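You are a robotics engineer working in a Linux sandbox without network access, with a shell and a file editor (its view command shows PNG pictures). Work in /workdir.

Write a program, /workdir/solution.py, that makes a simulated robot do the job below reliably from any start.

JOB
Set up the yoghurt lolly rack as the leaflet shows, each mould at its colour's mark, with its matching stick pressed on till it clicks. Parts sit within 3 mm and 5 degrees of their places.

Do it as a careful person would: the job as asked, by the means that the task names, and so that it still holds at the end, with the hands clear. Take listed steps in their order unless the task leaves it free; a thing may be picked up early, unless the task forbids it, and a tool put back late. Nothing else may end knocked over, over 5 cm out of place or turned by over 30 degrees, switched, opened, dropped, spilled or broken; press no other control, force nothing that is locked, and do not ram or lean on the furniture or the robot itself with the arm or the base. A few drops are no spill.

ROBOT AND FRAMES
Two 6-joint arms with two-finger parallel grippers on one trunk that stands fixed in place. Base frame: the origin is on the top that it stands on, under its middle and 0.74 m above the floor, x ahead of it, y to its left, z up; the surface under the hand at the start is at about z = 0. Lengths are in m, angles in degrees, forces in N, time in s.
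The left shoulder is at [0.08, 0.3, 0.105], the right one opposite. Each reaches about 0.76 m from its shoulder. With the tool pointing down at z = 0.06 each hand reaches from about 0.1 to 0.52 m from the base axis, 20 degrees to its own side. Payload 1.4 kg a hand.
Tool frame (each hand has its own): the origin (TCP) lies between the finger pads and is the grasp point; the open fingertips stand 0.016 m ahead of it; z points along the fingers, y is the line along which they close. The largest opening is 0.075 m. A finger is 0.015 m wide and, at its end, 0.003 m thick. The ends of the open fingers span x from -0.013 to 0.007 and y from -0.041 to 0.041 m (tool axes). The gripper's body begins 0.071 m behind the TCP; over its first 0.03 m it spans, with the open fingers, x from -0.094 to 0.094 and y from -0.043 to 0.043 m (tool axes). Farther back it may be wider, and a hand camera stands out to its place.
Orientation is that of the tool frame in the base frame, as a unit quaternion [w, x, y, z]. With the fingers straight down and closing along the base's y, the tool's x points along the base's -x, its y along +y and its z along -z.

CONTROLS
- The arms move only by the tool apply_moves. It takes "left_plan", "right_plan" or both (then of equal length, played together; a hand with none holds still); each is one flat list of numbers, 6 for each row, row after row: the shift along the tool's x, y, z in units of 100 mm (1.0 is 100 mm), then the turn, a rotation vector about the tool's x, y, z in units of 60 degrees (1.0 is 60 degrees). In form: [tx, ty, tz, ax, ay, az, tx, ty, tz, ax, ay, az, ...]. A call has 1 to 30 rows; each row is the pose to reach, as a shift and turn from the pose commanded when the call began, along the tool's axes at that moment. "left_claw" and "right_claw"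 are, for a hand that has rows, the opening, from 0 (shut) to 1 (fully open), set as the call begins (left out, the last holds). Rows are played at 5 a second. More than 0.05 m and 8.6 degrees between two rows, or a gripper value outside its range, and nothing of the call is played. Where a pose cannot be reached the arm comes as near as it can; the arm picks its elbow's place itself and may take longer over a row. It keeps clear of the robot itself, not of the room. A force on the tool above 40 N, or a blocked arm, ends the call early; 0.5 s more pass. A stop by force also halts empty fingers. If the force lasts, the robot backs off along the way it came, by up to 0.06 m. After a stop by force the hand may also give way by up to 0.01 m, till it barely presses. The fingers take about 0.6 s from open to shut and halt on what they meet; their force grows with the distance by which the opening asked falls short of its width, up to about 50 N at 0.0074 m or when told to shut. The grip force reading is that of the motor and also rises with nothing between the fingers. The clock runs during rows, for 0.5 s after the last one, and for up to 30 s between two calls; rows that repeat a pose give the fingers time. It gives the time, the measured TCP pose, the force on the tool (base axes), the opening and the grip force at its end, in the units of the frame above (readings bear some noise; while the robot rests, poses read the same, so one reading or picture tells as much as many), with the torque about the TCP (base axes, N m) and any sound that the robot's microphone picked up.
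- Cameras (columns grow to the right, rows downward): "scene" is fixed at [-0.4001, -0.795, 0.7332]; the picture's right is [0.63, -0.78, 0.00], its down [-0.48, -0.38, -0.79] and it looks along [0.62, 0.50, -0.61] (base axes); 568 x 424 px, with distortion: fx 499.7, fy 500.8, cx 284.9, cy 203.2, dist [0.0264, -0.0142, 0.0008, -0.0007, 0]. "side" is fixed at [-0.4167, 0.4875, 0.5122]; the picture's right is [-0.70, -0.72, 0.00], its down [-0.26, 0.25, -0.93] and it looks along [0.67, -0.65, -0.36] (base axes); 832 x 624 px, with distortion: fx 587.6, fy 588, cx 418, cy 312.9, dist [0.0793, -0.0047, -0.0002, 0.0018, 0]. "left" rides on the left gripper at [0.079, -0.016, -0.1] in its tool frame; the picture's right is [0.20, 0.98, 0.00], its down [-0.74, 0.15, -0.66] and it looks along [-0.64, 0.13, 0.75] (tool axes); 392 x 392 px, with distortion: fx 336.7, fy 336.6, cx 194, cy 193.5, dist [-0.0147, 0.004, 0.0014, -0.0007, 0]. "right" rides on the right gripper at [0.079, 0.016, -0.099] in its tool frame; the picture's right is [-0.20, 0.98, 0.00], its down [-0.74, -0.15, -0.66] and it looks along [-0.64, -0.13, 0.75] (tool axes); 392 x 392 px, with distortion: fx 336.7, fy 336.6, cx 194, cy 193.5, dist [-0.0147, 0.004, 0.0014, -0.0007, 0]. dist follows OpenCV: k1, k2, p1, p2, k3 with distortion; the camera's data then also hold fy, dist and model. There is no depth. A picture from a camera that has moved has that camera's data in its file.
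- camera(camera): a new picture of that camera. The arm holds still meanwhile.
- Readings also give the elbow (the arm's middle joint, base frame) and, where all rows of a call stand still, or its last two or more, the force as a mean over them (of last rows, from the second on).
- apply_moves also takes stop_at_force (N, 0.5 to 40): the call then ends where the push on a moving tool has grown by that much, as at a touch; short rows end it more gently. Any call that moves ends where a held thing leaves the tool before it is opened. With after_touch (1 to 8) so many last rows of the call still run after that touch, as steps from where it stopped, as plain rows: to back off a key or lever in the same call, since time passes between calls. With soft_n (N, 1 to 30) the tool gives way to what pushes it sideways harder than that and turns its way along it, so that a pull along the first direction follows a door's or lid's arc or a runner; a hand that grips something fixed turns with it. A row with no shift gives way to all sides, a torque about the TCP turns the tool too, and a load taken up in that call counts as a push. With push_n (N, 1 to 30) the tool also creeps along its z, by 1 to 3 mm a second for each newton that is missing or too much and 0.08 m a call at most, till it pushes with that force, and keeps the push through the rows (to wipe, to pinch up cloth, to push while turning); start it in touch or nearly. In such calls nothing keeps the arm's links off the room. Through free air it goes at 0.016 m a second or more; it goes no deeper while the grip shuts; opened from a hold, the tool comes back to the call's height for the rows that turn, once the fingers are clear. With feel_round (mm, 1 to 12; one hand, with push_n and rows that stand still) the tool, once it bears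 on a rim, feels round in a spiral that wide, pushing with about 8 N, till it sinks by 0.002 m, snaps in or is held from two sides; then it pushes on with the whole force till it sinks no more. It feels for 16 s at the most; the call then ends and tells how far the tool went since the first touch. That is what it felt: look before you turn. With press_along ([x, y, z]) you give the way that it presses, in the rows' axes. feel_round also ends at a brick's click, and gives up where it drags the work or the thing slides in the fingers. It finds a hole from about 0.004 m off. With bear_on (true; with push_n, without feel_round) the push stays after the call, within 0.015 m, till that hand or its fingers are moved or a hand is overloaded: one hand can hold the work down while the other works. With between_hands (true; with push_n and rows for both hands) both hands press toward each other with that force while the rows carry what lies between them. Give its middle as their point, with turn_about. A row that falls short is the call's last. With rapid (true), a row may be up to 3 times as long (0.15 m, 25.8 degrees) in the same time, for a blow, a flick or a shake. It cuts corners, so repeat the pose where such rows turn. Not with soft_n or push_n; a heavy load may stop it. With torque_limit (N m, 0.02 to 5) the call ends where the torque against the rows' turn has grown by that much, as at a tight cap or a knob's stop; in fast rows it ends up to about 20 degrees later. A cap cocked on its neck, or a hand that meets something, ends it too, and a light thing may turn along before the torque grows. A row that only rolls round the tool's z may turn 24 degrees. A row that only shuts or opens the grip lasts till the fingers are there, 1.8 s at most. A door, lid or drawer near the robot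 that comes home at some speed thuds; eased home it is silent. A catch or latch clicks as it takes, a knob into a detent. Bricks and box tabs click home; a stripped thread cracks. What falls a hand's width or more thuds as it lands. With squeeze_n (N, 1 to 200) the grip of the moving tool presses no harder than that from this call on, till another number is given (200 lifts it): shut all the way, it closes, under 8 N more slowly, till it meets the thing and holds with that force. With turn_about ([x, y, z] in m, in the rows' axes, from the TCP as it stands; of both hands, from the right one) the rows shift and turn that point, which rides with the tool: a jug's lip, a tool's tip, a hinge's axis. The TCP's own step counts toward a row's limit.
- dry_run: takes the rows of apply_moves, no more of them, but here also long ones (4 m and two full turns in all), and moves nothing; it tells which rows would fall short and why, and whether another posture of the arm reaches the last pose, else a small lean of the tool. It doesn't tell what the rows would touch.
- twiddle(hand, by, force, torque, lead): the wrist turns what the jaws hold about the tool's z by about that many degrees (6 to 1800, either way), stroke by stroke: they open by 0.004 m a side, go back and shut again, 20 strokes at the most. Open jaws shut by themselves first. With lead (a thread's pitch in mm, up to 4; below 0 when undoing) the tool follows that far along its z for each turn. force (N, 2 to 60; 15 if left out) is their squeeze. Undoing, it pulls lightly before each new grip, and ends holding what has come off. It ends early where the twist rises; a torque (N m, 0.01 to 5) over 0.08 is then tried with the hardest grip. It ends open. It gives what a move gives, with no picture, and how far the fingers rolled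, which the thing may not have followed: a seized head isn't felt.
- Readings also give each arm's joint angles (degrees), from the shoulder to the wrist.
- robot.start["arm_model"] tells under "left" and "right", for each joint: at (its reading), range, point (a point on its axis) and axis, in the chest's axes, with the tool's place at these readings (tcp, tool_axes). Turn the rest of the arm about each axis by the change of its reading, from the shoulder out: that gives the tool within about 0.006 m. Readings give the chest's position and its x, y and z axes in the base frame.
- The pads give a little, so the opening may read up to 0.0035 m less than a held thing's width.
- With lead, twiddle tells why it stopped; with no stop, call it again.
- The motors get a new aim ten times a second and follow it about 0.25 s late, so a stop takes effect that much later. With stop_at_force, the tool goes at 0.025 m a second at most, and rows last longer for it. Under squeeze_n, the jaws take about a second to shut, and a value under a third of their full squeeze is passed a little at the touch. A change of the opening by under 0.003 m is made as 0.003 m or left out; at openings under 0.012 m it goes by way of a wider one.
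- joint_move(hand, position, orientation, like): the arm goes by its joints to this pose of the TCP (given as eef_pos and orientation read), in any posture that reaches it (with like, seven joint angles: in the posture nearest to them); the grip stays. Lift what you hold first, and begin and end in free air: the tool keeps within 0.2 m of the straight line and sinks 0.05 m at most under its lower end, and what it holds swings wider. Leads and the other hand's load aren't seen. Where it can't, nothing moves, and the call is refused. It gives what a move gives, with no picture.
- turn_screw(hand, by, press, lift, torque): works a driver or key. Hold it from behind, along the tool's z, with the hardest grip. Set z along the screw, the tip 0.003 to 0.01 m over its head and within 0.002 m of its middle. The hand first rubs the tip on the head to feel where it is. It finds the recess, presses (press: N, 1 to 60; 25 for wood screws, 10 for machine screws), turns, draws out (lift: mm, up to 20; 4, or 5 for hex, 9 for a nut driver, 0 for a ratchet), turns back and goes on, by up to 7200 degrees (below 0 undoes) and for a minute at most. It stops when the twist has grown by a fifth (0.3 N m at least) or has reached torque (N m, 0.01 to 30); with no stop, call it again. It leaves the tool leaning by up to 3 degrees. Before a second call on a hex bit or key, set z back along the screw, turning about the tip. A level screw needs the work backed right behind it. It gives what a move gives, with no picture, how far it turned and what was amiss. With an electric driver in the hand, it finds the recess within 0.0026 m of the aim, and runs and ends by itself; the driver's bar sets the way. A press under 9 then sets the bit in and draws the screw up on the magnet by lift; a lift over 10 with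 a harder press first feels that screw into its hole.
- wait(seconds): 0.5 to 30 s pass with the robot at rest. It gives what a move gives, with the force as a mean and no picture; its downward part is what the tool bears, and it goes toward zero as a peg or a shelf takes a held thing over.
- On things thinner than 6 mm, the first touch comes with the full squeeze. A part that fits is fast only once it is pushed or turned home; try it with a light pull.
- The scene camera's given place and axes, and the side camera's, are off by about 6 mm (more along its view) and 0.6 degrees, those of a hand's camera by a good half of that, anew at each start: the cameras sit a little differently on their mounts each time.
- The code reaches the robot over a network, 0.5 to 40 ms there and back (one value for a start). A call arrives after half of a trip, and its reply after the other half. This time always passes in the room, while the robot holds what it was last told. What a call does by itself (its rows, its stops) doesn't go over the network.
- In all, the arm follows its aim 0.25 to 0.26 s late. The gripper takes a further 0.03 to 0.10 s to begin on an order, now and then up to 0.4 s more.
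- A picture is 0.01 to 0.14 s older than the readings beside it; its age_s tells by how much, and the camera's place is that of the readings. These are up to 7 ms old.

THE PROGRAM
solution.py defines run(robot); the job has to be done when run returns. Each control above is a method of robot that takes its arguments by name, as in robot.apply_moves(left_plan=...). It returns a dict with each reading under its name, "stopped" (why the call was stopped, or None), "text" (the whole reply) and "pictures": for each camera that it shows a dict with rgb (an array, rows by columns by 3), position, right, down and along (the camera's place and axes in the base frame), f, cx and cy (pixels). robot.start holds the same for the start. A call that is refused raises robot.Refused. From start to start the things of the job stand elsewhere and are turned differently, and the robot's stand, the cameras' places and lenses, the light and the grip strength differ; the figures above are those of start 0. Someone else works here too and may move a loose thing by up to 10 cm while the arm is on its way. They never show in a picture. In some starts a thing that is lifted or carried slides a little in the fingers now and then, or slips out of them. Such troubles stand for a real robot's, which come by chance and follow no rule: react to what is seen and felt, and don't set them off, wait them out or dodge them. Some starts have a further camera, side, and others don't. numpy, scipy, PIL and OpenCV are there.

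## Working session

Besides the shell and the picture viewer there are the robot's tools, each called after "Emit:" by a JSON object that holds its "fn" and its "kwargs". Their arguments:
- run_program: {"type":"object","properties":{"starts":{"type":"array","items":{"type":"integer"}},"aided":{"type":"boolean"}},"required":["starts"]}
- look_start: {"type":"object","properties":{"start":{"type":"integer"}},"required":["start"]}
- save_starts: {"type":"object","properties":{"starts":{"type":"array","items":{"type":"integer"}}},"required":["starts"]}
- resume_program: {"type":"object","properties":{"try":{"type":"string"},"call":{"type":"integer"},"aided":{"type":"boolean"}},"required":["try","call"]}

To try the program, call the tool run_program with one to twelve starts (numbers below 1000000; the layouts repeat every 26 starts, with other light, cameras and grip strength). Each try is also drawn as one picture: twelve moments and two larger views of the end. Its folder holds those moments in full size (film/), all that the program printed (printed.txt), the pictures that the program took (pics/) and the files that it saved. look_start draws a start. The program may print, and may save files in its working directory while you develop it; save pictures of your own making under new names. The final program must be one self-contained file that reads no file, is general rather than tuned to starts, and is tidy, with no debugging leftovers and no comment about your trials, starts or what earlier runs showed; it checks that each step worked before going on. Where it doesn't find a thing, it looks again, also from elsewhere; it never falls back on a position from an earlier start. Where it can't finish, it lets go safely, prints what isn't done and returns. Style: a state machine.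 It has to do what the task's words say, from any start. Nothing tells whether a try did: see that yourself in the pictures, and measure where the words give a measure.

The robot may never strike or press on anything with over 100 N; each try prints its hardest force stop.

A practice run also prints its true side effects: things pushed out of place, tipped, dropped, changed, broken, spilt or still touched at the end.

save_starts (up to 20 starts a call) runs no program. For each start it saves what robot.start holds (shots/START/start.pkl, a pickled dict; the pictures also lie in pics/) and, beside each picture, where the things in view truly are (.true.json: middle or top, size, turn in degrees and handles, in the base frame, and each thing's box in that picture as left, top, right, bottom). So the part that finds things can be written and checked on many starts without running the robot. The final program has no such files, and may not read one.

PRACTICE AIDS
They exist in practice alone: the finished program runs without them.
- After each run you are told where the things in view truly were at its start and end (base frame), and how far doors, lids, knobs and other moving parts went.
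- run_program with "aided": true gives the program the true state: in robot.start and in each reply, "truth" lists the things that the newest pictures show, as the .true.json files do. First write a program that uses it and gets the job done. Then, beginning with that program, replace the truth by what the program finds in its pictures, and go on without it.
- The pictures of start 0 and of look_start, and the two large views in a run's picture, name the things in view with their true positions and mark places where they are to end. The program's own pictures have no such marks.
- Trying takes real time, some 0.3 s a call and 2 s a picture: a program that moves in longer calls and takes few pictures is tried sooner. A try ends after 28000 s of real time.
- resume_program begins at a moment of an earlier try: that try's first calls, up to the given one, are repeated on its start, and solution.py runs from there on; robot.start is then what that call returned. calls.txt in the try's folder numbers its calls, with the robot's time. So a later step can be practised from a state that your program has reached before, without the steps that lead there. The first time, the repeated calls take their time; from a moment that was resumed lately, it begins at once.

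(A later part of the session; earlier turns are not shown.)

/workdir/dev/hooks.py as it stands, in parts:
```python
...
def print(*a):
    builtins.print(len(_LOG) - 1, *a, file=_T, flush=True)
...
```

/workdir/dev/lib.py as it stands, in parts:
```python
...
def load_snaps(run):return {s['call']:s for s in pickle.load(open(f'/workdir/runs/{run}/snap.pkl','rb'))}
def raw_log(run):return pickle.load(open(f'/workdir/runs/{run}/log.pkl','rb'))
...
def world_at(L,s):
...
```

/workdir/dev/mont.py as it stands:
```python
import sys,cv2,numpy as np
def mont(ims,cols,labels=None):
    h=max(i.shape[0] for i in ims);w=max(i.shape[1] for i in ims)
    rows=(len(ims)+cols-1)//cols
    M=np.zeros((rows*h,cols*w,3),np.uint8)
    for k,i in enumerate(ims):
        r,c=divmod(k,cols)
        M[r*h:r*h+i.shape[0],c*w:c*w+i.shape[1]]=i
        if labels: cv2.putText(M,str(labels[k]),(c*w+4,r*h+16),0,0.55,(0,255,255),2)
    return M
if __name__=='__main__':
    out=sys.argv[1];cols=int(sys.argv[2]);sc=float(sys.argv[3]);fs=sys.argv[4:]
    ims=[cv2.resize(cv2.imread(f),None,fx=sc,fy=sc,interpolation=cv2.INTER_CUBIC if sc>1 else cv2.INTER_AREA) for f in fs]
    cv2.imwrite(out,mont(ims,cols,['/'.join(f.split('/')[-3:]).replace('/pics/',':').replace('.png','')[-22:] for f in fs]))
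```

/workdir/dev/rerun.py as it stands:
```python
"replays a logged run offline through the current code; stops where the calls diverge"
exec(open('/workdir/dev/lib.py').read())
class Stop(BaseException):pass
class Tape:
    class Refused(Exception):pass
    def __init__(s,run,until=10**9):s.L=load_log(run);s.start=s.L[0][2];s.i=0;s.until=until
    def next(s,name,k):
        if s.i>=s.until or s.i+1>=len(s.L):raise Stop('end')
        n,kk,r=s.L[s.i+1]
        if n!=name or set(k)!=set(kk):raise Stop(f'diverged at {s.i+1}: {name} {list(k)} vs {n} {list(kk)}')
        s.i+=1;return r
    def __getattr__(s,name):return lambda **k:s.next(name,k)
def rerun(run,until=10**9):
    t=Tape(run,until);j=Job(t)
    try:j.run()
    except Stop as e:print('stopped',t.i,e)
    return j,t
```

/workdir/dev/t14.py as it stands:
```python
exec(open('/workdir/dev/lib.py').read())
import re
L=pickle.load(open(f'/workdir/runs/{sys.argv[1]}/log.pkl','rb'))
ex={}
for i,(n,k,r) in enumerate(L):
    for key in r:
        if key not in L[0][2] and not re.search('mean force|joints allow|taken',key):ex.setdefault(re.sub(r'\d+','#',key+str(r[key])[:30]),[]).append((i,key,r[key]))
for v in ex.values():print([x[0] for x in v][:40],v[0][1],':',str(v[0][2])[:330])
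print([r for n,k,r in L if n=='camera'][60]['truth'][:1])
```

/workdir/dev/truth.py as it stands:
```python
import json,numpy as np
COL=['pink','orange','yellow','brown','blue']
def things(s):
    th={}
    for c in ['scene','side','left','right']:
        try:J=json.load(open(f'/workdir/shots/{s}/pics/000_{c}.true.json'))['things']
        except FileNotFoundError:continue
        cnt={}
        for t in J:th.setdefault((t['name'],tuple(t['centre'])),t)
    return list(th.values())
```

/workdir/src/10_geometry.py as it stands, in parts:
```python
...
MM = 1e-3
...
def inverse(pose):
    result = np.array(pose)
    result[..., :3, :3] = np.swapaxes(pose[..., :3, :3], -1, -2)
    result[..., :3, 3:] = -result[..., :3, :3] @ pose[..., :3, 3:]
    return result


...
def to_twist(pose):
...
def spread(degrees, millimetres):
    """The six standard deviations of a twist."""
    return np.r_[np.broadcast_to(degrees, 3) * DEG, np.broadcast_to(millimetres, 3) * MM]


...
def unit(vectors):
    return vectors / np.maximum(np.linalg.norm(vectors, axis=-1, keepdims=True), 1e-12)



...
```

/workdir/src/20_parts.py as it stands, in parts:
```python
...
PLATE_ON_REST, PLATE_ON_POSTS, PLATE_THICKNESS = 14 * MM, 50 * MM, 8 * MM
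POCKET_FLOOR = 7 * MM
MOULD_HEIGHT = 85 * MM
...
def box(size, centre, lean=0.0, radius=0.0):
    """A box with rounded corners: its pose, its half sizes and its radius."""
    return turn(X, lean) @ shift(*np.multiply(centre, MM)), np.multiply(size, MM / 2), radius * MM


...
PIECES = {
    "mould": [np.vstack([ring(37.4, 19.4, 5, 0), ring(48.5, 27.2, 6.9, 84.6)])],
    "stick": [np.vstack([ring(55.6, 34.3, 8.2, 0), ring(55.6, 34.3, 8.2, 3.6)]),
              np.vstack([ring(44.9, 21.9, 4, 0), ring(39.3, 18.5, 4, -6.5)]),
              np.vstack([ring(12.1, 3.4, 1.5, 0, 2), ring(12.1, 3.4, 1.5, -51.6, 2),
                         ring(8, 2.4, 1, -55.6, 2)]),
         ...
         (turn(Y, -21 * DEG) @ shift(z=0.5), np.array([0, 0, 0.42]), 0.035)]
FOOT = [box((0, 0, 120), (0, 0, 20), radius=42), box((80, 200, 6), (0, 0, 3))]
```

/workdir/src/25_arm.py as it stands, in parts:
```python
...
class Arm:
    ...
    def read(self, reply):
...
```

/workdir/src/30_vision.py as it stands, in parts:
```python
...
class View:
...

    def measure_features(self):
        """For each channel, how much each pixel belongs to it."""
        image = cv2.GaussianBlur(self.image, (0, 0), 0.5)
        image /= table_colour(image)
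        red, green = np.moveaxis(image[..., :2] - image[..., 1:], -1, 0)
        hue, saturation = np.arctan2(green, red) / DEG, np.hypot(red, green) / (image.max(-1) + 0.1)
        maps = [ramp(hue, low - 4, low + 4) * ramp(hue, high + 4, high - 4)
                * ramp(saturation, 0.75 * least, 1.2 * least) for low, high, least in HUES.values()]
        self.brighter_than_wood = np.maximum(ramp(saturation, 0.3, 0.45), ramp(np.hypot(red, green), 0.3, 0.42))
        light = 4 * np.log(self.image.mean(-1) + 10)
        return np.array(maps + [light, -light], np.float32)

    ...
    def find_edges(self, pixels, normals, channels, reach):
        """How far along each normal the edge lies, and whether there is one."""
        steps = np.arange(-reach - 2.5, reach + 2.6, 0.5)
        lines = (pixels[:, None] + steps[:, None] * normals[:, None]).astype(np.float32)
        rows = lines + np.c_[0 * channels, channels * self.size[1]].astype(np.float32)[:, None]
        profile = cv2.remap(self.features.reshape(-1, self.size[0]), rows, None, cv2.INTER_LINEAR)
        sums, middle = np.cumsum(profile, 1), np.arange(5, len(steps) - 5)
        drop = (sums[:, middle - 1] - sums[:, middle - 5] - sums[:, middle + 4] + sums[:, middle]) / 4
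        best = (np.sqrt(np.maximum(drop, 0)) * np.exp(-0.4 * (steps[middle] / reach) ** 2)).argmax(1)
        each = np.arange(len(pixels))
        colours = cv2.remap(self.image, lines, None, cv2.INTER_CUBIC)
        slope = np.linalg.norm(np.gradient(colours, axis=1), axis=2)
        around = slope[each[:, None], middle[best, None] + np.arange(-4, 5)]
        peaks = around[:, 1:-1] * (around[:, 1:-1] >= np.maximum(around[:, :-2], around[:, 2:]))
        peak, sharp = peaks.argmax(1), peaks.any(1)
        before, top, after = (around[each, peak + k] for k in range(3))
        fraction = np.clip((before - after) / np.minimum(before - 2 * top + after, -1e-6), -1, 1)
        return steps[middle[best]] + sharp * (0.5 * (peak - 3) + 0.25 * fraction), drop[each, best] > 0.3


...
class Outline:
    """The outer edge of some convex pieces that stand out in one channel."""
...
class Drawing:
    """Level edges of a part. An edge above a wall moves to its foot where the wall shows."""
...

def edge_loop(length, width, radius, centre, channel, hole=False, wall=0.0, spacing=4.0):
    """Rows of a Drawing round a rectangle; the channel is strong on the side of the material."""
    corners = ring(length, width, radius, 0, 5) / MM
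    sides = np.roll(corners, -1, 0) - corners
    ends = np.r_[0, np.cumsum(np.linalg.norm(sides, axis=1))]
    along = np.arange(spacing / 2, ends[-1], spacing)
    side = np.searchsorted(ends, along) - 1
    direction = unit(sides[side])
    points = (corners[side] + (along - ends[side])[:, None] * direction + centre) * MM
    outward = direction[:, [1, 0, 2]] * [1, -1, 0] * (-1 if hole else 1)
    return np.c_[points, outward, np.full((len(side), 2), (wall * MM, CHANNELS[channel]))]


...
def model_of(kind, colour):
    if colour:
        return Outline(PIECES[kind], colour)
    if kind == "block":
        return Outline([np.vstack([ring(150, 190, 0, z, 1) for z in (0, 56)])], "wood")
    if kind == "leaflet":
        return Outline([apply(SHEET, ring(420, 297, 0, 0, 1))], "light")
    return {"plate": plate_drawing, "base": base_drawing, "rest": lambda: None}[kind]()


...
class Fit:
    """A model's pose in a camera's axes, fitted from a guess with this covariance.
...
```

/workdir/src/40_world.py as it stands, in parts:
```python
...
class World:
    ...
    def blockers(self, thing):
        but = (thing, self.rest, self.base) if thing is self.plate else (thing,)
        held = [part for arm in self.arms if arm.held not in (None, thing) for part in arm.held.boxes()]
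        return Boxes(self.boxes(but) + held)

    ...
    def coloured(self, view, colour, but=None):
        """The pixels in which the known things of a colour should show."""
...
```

View /workdir/start0/pics/000_side.png

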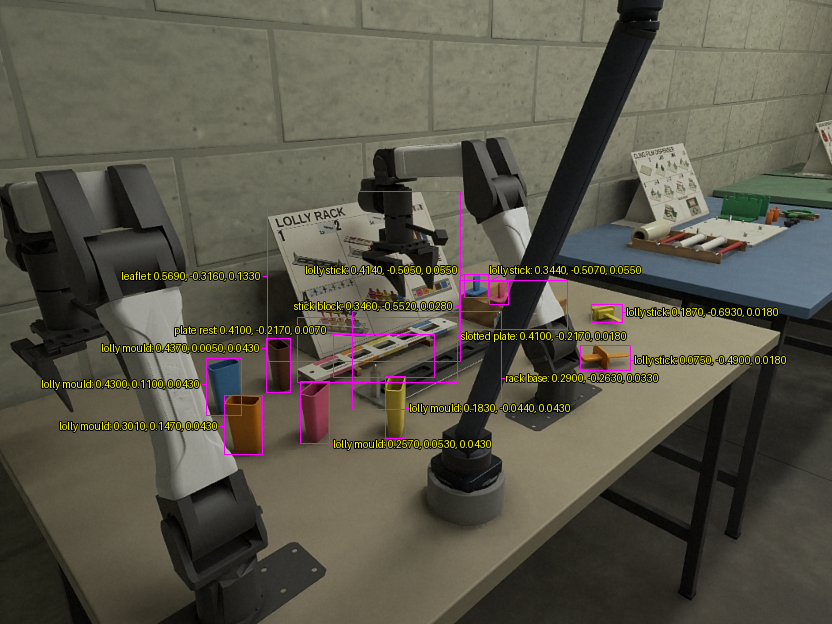

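```bash
cd /workdir && ls runs runs/009_start4 && cat runs/009_start4/trace.txt | cut -c1-200 | head -170
```

```text
runs:
003_start9
004_start0
005_start0
006_start15
006_start21
006_start4
007_start21
007_start4
008_start0
008_start10
008_start11
008_start3
009_start0
009_start4

runs/009_start4:
calls.txt
film
film.png
log.pkl
pics
printed.txt
snap.pkl
solution.py
trace.txt
0 > survey None None 0.0
34 > locate plate None None
34 > reach plate l None
39 > take plate l None
44 > carry plate l 98.4
48 > lower plate l 102.4
49 support not seen base
53 plate base down [0.3 0.7 0.9] [-0.1 -0.7  1.7] None None
53 > release plate l 107.8
58 plate rests [ 0.1 -0.2  0.1  0.1 -0.1 -0.4] True False
58 > locate pink mould l None
58 > reach pink mould l None
63 > take pink mould l None
68 > carry pink mould l 127.0
72 > lower pink mould l 131.6
82 pink mould plate down [ 0.3 -0.3  0.4] [ 0.1 -0.8  0. ] None None
82 > release pink mould l 142.1
87 pink mould rests [ 0.2 -0.5  0.2  0.5 -0.8 -0.1] True False
87 > locate orange mould l None
87 > reach orange mould l None
92 > take orange mould l None
98 > carry orange mould l 161.7
103 > lower orange mould l 173.3
115 orange mould plate down [0.3 0.8 2.6] [ 0.6 -0.1  0.8] stopped in row 5 (left hand): the force on the tool changed by as much as was asked; the commanded pose now lies on the row's line, as far al
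115 > release orange mould l 186.0
120 orange mould rests [-0.3  1.1 -0.2 -0.8 -0.1 -0.7] True False
120 > locate yellow mould l None
120 > reach yellow mould l None
125 > take yellow mould l None
130 > carry yellow mould l 205.3
134 > lower yellow mould l 212.2
145 yellow mould plate down [-1.1 -0.8  1.3] [ 1.5 -1.2  5.7] None None
145 > release yellow mould l 223.8
150 yellow mould rests [-1.4 -0.2 -0.  -0.2 -2.7 -1.1] True False
150 > locate brown mould l None
150 > reach brown mould l None
155 > take brown mould l None
160 > carry brown mould l 242.9
164 > lower brown mould l 249.8
169 touch early
175 brown mould plate down [13.6  3.6  2. ] [-0.1  3.4  4.8] None None
175 > release brown mould l 264.0
180 brown mould rests [ 1.7 -1.6  1.  -2.   2.5  5.6] False False
180 > locate brown mould l None
181 > reach brown mould r 273.6
187 > locate brown mould r 284.4
217 locate: the brown mould is not to be found
217 > recover brown mould r None
219 > locate blue mould r 357.5
220 > reach blue mould l 359.2
225 > take blue mould l None
230 > carry blue mould l 372.8
235 > lower blue mould l 383.8
245 blue mould plate down [1.5 0.4 4.4] [-0.8  0.7  0.3] stopped in row 5 (left hand): the force on the tool changed by as much as was asked; the commanded pose now lies on the row's line, as far alon
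245 > release blue mould l 395.2
250 blue mould rests [ 1.6 -0.9 -0.4 -0.2 -2.2  6.4] False False
250 > locate blue mould l None
251 > reach blue mould r 405.2
257 > locate blue mould r 414.4
259 > reach blue mould r None
265 > locate blue mould r 426.8
267 > reach blue mould r None
272 > take blue mould r None
277 > carry blue mould r 446.3
281 > lower blue mould r 450.1
291 blue mould plate down [-0.5  0.3 -0.4] [ 0.3  0.2 -0.7] None None
291 > release blue mould r 460.7
296 blue mould rests [-0.5 -1.  -1.4  0.6  0.3 -0.6] True False
296 > locate brown mould r None
296 > reach brown mould r None
302 > locate brown mould r 472.2
330 locate: the brown mould is not to be found
330 > recover brown mould r None
332 > locate brown mould r 521.0
360 locate: the brown mould is not to be found
360 > recover brown mould r None
362 > locate brown mould r 574.1
391 locate: the brown mould is not to be found
391 > recover brown mould r None
393 > locate blue stick r 636.5
393 > reach blue stick r 636.5
398 > take blue stick r None
404 > carry blue stick r 653.0
409 > lower blue stick r 663.4
410 support not seen blue mould
420 blue stick blue mould down [-0.4 -0.3  0.6] [-1.1  0.3  7.8] None None
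420 > press blue stick r 675.2
421 press 12 [ 0.7 -0.3 -0.6] [-1.5 -0.9 10.5] None False
422 press 20 [ 2.3 -0.9 -1.8] [-4.2  1.3 16.6] None False
423 press 30 [ 4.3 -2.7 -7.6] [-5.  -1.2 23.7] None False
423 > release blue stick r 680.4
428 blue stick rests [-2.6  0.2  0.4 -0.4  1.4  2.2] False False
428 > locate blue stick r None
428 > reach blue stick r None
433 > take blue stick r None
439 > carry blue stick r 702.7
443 > lower blue stick r 706.5
455 blue stick blue mould down [-0.7  0.2  2.1] [ 0.1 -1.3  6. ] None None
455 > press blue stick r 719.1
456 press 12 [-0.4 -0.2 -0.5] [-0.1 -1.3 12.1] None False
457 press 20 [-0.7 -0.3 -1.8] [-0.6 -2.1 22.1] None False
458 press 30 [-2.1  0.1 -7.3] [-1.7 -3.6 26.4] None False
458 > release blue stick r 724.3
463 blue stick rests [-0.9 -0.3  1.1 -3.5  1.7  3.6] False False
463 > locate blue stick r None
463 > reach blue stick r None
468 > take blue stick r None
473 > carry blue stick r 741.9
477 > lower blue stick r 745.6
487 blue stick blue mould down [-2.3  1.   2.5] [ 0.  -1.1  1.5] stopped in row 5 (right hand): the force on the tool changed by as much as was asked; the commanded pose now lies on the row's line, as
487 > press blue stick r 756.8
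488 press 12 [-0.6 -0.6 -1.2] [-0.3 -1.7 12.9] None False
489 press 20 [-0.7 -0.6 -1.7] [-0.7 -1.3 19.3] None False
490 press 30 [-1.7 -0.2 -8. ] [-1.8 -2.7 27.6] None False
490 > release blue stick r 762.0
495 blue stick rests [-0.9 -0.8  0.5 -2.4  0.6  2.6] False False
495 > locate blue stick r None
495 > reach blue stick r None
500 > take blue stick r None
506 > carry blue stick r 780.5
510 > lower blue stick r 784.4
519 blue stick blue mould down [-5.1  1.   1.9] [-0.1 -0.3  0.5] stopped in row 5 (right hand): the force on the tool changed by as much as was asked; the commanded pose now lies on the row's line, as
519 > press blue stick r 794.2
520 press 12 [-0.9 -0.3 -1.5] [-0.1 -1.8 13.2] None False
521 press 20 [-0.9 -0.5 -2.1] [-1.2 -2.6 21. ] None False
522 press 30 [-1.4 -0.  -7.9] [-2.  -4.3 26.3] None False
522 > release blue stick r 799.5
527 blue stick rests [ 0.7 -0.9 -0.1 -2.5  1.2  2.4] False False
527 > locate blue stick r None
527 > reach blue stick r None
532 > take blue stick r None
537 > carry blue stick r 817.2
541 > lower blue stick r 820.9
550 blue stick blue mould down [-0.4 -0.6  2.4] [-0.1 -0.6  1.6] stopped in row 5 (right hand): the force on the tool changed by as much as was asked; the commanded pose now lies on the row's line, as
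550 > press blue stick r 831.0
551 press 12 [-0.8 -0.5 -1.2] [ 0.7 -1.2 12.5] None False
552 press 20 [-1.3 -0.8 -2. ] [-0.6 -1.5 19.2] None False
553 press 30 [-2.6 -2.4 -7.6] [-1.4 -3.  27. ] None False
553 > release blue stick r 836.3
558 blue stick rests [-1.2 -0.3  0.8 -2.3  1.9  2.7] False False
558 > locate blue stick r None
558 > reach blue stick r None
563 > take blue stick r None
568 > carry blue stick r 853.7
572 > lower blue stick r 857.5
573 support not seen blue mould
582 blue stick blue mould down [-1.8  0.7  2.9] [-0.7  0.8  1.1] stopped in row 5 (right hand): the force on the tool changed by as much as was asked; the commanded pose now lies on the row's line, as
582 > press blue stick r 868.6
583 press 12 [-0.5 -0.7 -1.2] [-0.2 -1.1 12.8] None False
584 press 20 [-0.4  0.4 -2.2] [-0.5 -2.2 19.4] None False
585 press 30 [-1.8  1.  -8. ] [-1.5 -3.4 28. ] None False
585 > release blue stick r 873.8
590 blue stick rests [ 1.8 -0.4  0.3 -3.   1.7  3. ] False False
590 > locate blue stick r None
590 > reach blue stick r None
595 > take blue stick r None
600 > carry blue stick r 891.9
604 > lower blue stick r 895.7
605 support not seen blue mould
613 blue stick blue mould down [-2.4  0.6  2.3] [0.1 0.9 1.2] stopped in row 5 (right hand): the force on the tool changed by as much as was asked; the commanded pose now lies on the row's line, as fa
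613 > press blue stick r 905.7
614 press 12 [-0.3 -0.5 -1.4] [-1.6 -3.1 13.5] None False
615 press 20 [-0.6  0.1 -2.3] [-1.2 -3.2 19.4] None False
616 press 30 [-1.5  0.6 -7.9] [-2.8 -5.5 26.7] None False
616 > release blue stick r 911.0
621 blue stick rests [ 2.3 -0.1  0.1 -3.   1.1  2.2] False False
621 > locate orange stick r None
622 > reach orange stick l 922.1
628 > take orange stick l None
634 take: the jaws missed the orange stick (gap 0.0 mm)
```

```bash
cd /workdir && python dev/t14.py 009_start4 | cut -c1-420 | head -30; cat > dev/prof.py <<'E'
exec(open('/workdir/dev/rerun.py').read())
import cProfile,pstats
_p=print;print=lambda *a:0
pr=cProfile.Profile();pr.enable();j,t=rerun(sys.argv[1],int(sys.argv[2]));pr.disable()
import io;s=io.StringIO();pstats.Stats(pr,stream=s).sort_stats('cumtime').print_stats(28);_p('\n'.join(l[:30]+l[35:46]+l.split('/')[-1] for l in s.getvalue().split('\n')[6:]))
E
python dev/prof.py 009_start4 180
```

```text
[115, 169, 245, 699] stopped in row 5 (left hand) : the force on the tool changed by as much as was asked; the commanded pose now lies on the row's line, as far along as the tool got
[420, 706] heard : snap
[487, 519, 550, 582, 613, 754, 812] stopped in row 5 (right hand) : the force on the tool changed by as much as was asked; the commanded pose now lies on the row's line, as far along as the tool got
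[629, 630, 631, 632, 633, 634, 635, 636, 869, 870, 871, 872, 873, 874, 875, 876, 896, 897, 898, 899, 900, 901, 902, 903, 933, 934, 935, 936, 937, 938, 939, 940, 958, 959, 960, 961, 962, 963, 964, 965] the right upper arm leant on something, up to 12 N : 
[630, 631, 632, 633, 869, 870, 871, 872, 873, 877, 884, 897, 898, 899, 900, 934, 935, 936, 937, 941, 959, 960, 961, 962] left hand out of reach, approached as far as the arm can : row 1 (row 1: the arm would meet the other arm; short by 0.007 m and 1.0 degrees)
[725] heard : thud
[877, 879, 880, 941, 943, 944] the left forearm leant on something, up to 19 N : 
[883] right hand out of reach, approached as far as the arm can : row 4 (row 4: the arm would meet the other arm; short by 0.009 m and 3.0 degrees)
[{'name': 'rack base', 'centre': [0.276, 0.083, 0.033], 'size': [0.38, 0.09, 0.066], 'yaw': -93.0, 'tilt': 0, 'foot_top_z': [0.0, 0.066]}]
        1    0.000    0.000   2   29.452         1    0.000    0.000   29.452   29.452 <string>:13(rerun)
        1    0.000    0.000   1   27.451 70_job.py:22(run)
        1    0.000    0.000   7   12.677 70_job.py:108(survey)
        1    0.001    0.001   4   12.384 70_job.py:76(search)
     1336    0.013    0.000   1    0.009 30_vision.py:237(__init__)
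       39    0.001    0.000   2    0.314 70_job.py:68(look)
       53    0.001    0.000   3    0.208 60_motion.py:100(look)
     1290    0.083    0.000   8    0.007 40_world.py:120(fit_at)
       53    0.009    0.000   0    0.163 40_world.py:191(update)
        7    0.000    0.000   9    1.217 45_search.py:230(everything)
       19    0.000    0.000   7    0.415 70_job.py:184(check_hold)
  240/230    0.008    0.000   0    0.029 45_search.py:218(small)
      403    1.040    0.003   1    0.015 30_vision.py:266(search)
        5    0.000    0.000   7    1.023 70_job.py:190(carry)
     1796    0.222    0.000   1    0.003 30_vision.py:291(step)
       67    0.002    0.000   7    0.070 45_search.py:149(accept)
   240467    4.563    0.000   3    0.000    240467    4.563    0.000    4.563    0.000 {method 'reduce' of 'numpy.ufunc' objects}
     3132    0.223    0.000   1    0.001 30_vision.py:247(trace)
      695    0.006    0.000   7    0.006 40_world.py:183(sight)
       12    0.028    0.002   2    0.322 60_motion.py:114(look_at)
        5    0.000    0.000   7    0.753 70_job.py:210(lower)
      114    0.004    0.000   7    0.033 45_search.py:137(merit)
       19    0.001    0.000   2    0.195 40_world.py:140(sight_held)
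       57    0.001    0.000   9    0.065 40_world.py:144(<genexpr>)
       86    0.204    0.002   9    0.039 45_search.py:102(patch_guesses)
      962    1.493    0.002   4    0.003 30_vision.py:87(evidence)
     2698    0.767    0.000   5    0.001 10_geometry.py:131(hide)
        5    0.000    0.000   8    0.534 70_job.py:239(release)
```

```bash
cd /workdir && git init -q 2>/dev/null; cp -r src /tmp/src_009 2>/dev/null; python - <<'E'
import re
def sub(f,a,b,n=1):
    s=open(f).read();assert s.count(a)>=1,(f,a);open(f,'w').write(s.replace(a,b) if n==0 else s.replace(a,b,n))
sub('src/20_parts.py','POCKET_FLOOR = 7 * MM','POCKET_FLOOR = 6 * MM')
sub('src/20_parts.py','FOOT = [box((0, 0, 120), (0, 0, 20), radius=42), box((80, 200, 6), (0, 0, 3))]',
 'FOOT = [box((0, 0, 120), (0, 0, 20), radius=42), box((80, 200, 6), (0, 0, 3)),\n        box((0, 0, 0), (0, 0, 110), radius=70)]')
f='src/30_vision.py'
sub(f,'''        return steps[middle[best]] + sharp * (0.5 * (peak - 3) + 0.25 * fraction), drop[each, best] > 0.3
''','''        found = (drop[each, best] > 0.3) & (around.max(1) > 1.2)
        return steps[middle[best]] + sharp * (0.5 * (peak - 3) + 0.25 * fraction), found
''')
sub(f,'''    def measure_features(self):''','''    def forget_picture(self):
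        self.image = self.features = self.brighter_than_wood = None

    def measure_features(self):''')
sub(f,'''def edge_loop(''','''class MouldOutline(Outline):
    """A mould's outline and, from above, the inner edge of its rim."""

    def __init__(self, colour):
        super().__init__(PIECES["mould"], colour)
        self.rim = Drawing([edge_loop(43.6, 22.4, 4.9, (0, 0, 84.6), "light", True, spacing=2.5)])

    def trace(self, view, pose):
        edges = [super().trace(view, pose)]
        if unit(inverse(pose)[:3, 3] - (0, 0, MOULD_HEIGHT))[Z] > 0.65:
            edges.append(self.rim.trace(view, pose))
        return [np.concatenate(parts) for parts in zip(*edges)]


def edge_loop(''')
sub(f,'''    if colour:
        return Outline(PIECES[kind], colour)
''','''    if colour:
        return MouldOutline(colour) if kind == "mould" else Outline(PIECES[kind], colour)
''')
E
grep -n "def true_world" -A3 dev/feas.py >/dev/null; cat > dev/t16.py <<'E'
"mould fits with and without the rim, in logged views"
exec(open('/workdir/dev/lib.py').read())
run='009_start4';L=raw_log(run);S=load_snaps(run)
for c in sorted(S):
    if not 58<c<300:continue
    s=S[c];w,v=world_at(L,s)
    for t in w.moulds:
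        if t.missing:continue
        g=inverse(v.pose)@t.pose if not t.holder else inverse(v.arm.mount)@t.grip
        if np.linalg.norm(g[:3,3])>.26:continue
        el=unit(inverse(g)[:3,3]-(0,0,MOULD_HEIGHT))[2]
        cov=np.diag(spread(2,1.5)**2);sur=w.blockers(t),w.coloured(v,t.colour,t)
        a=Fit(v,Outline(PIECES['mould'],t.colour),g,cov,*sur);b=Fit(v,t.model,g,cov,*sur)
        if a.count<40 or el<.65 or not(t.holder or np.linalg.norm(g[:3,3])<.22):continue
        print(c,t.colour[:3],'H' if t.holder else '-','el%.2f'%el,'n%d s%.2f'%(a.count,a.share),(to_twist(inverse(g)@a.pose)*U).round(1),'| n%d s%.2f'%(b.count,b.share),(to_twist(inverse(g)@b.pose)*U).round(1))
E
python dev/t16.py | head -60
```

```text
63 pin - el0.75 n169 s1.00 [ 0.   0.1  0.1  0.2  0.1 -0.1] | n218 s1.00 [ 0.   0.1  0.   0.2  0.2 -0.1]
69 pin H el0.66 n143 s0.97 [ 0.  0. -0. -0.  0.  0.] | n174 s0.93 [-0.1 -0.1  0.1  0.   0.1  0.2]
71 pin H el0.67 n143 s0.95 [-0.  -0.   0.1 -0.1  0.1  0.1] | n173 s0.90 [ 0.2  0.1  0.1 -0.1  0.1 -0.1]
73 pin H el0.66 n136 s0.96 [-0.  -0.  -0.1 -0.   0.   0. ] | n167 s0.93 [ 0.1 -0.  -0.1 -0.   0.1  0. ]
85 pin - el0.73 n100 s0.93 [-0.2 -0.1  0.   0.2  0.  -0.3] | n132 s0.95 [-0.2 -0.   0.   0.1  0.1 -0.2]
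99 ora H el0.86 n91 s0.78 [ 0.   0.  -0.2 -0.   0.1 -0.1] | n124 s0.73 [ 0.   0.1  1.1 -0.1 -0.2  0.2]
102 ora H el0.85 n83 s0.90 [ 0.1 -0.2  0.1 -0.   0.  -0.3] | n112 s0.90 [-0.2  0.2 -0.2 -0.   0.1  0.3]
104 ora H el0.85 n91 s0.67 [-0.  -0.  -0.1  0.1  0.   0.1] | n117 s0.71 [-0.   0.3  0.  -0.2 -0.   0.1]
110 ora H el0.88 n52 s0.73 [ 0.3 -0.8  1.   1.1  0.2  0.3] | n67 s0.76 [-0.  -2.  -1.9  1.7 -0.8 -0.6]
125 yel - el0.68 n169 s0.95 [ 0.1 -0.  -0.1 -0.3 -0.1  0. ] | n219 s0.95 [ 0.1 -0.2 -0.1 -0.2 -0.1 -0. ]
141 ora - el0.91 n80 s0.96 [ 0.2  0.3  0.3 -0.2 -0.1  0.2] | n100 s0.97 [ 0.3  0.5  0.3 -0.5 -0.   0.3]
148 ora - el0.89 n72 s0.92 [ 0.2  0.3  0.5 -0.3  0.1  0.1] | n94 s0.94 [ 0.2  0.3  0.4 -0.4  0.   0.3]
148 yel - el0.67 n78 s0.90 [-0.2  0.   0.1 -0.1 -0.2  0. ] | n120 s0.93 [-0.1  0.4  0.3 -0.1  0.1  0.2]
155 bro - el0.68 n168 s0.87 [ 0.  -0.8 -0.2  0.   0.1 -0.9] | n217 s0.92 [ 0.  -0.2 -0.3  0.2  0.2 -0.5]
163 bro H el0.66 n119 s0.66 [ 0.2 -0.3 -0.2 -0.2 -0.1 -0.4] | n150 s0.61 [ 0.3 -1.3  0.2  1.3  0.3  0.2]
165 bro H el0.71 n97 s0.64 [ 0.7  0.1  1.1 -0.   0.7  0. ] | n126 s0.51 [-0.1 -2.5 -1.2  0.8 -0.2  0.7]
170 bro H el0.69 n77 s0.61 [-0.3  0.9 -0.6 -0.9 -0.   0.1] | n90 s0.49 [-0.1  0.  -0.1  0.3  0.   2.3]
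178 yel - el0.96 n45 s0.51 [-1.5  3.8  3.2  1.4  0.1  0.7] | n55 s0.29 [-0.7  3.9 -0.1  1.4  0.2  0.6]
178 bro - el0.72 n70 s0.46 [ 0.5 -0.3 -3.7 -0.3 -0.   0.6] | n117 s0.43 [ 0.5  0.1 -1.4 -0.8  0.6  0.5]
248 blu - el0.74 n51 s0.86 [ 0.5 -2.1 -0.4  0.8  1.3  0.7] | n93 s0.74 [-0.2 -0.8  0.8 -0.   0.5  0.4]
```

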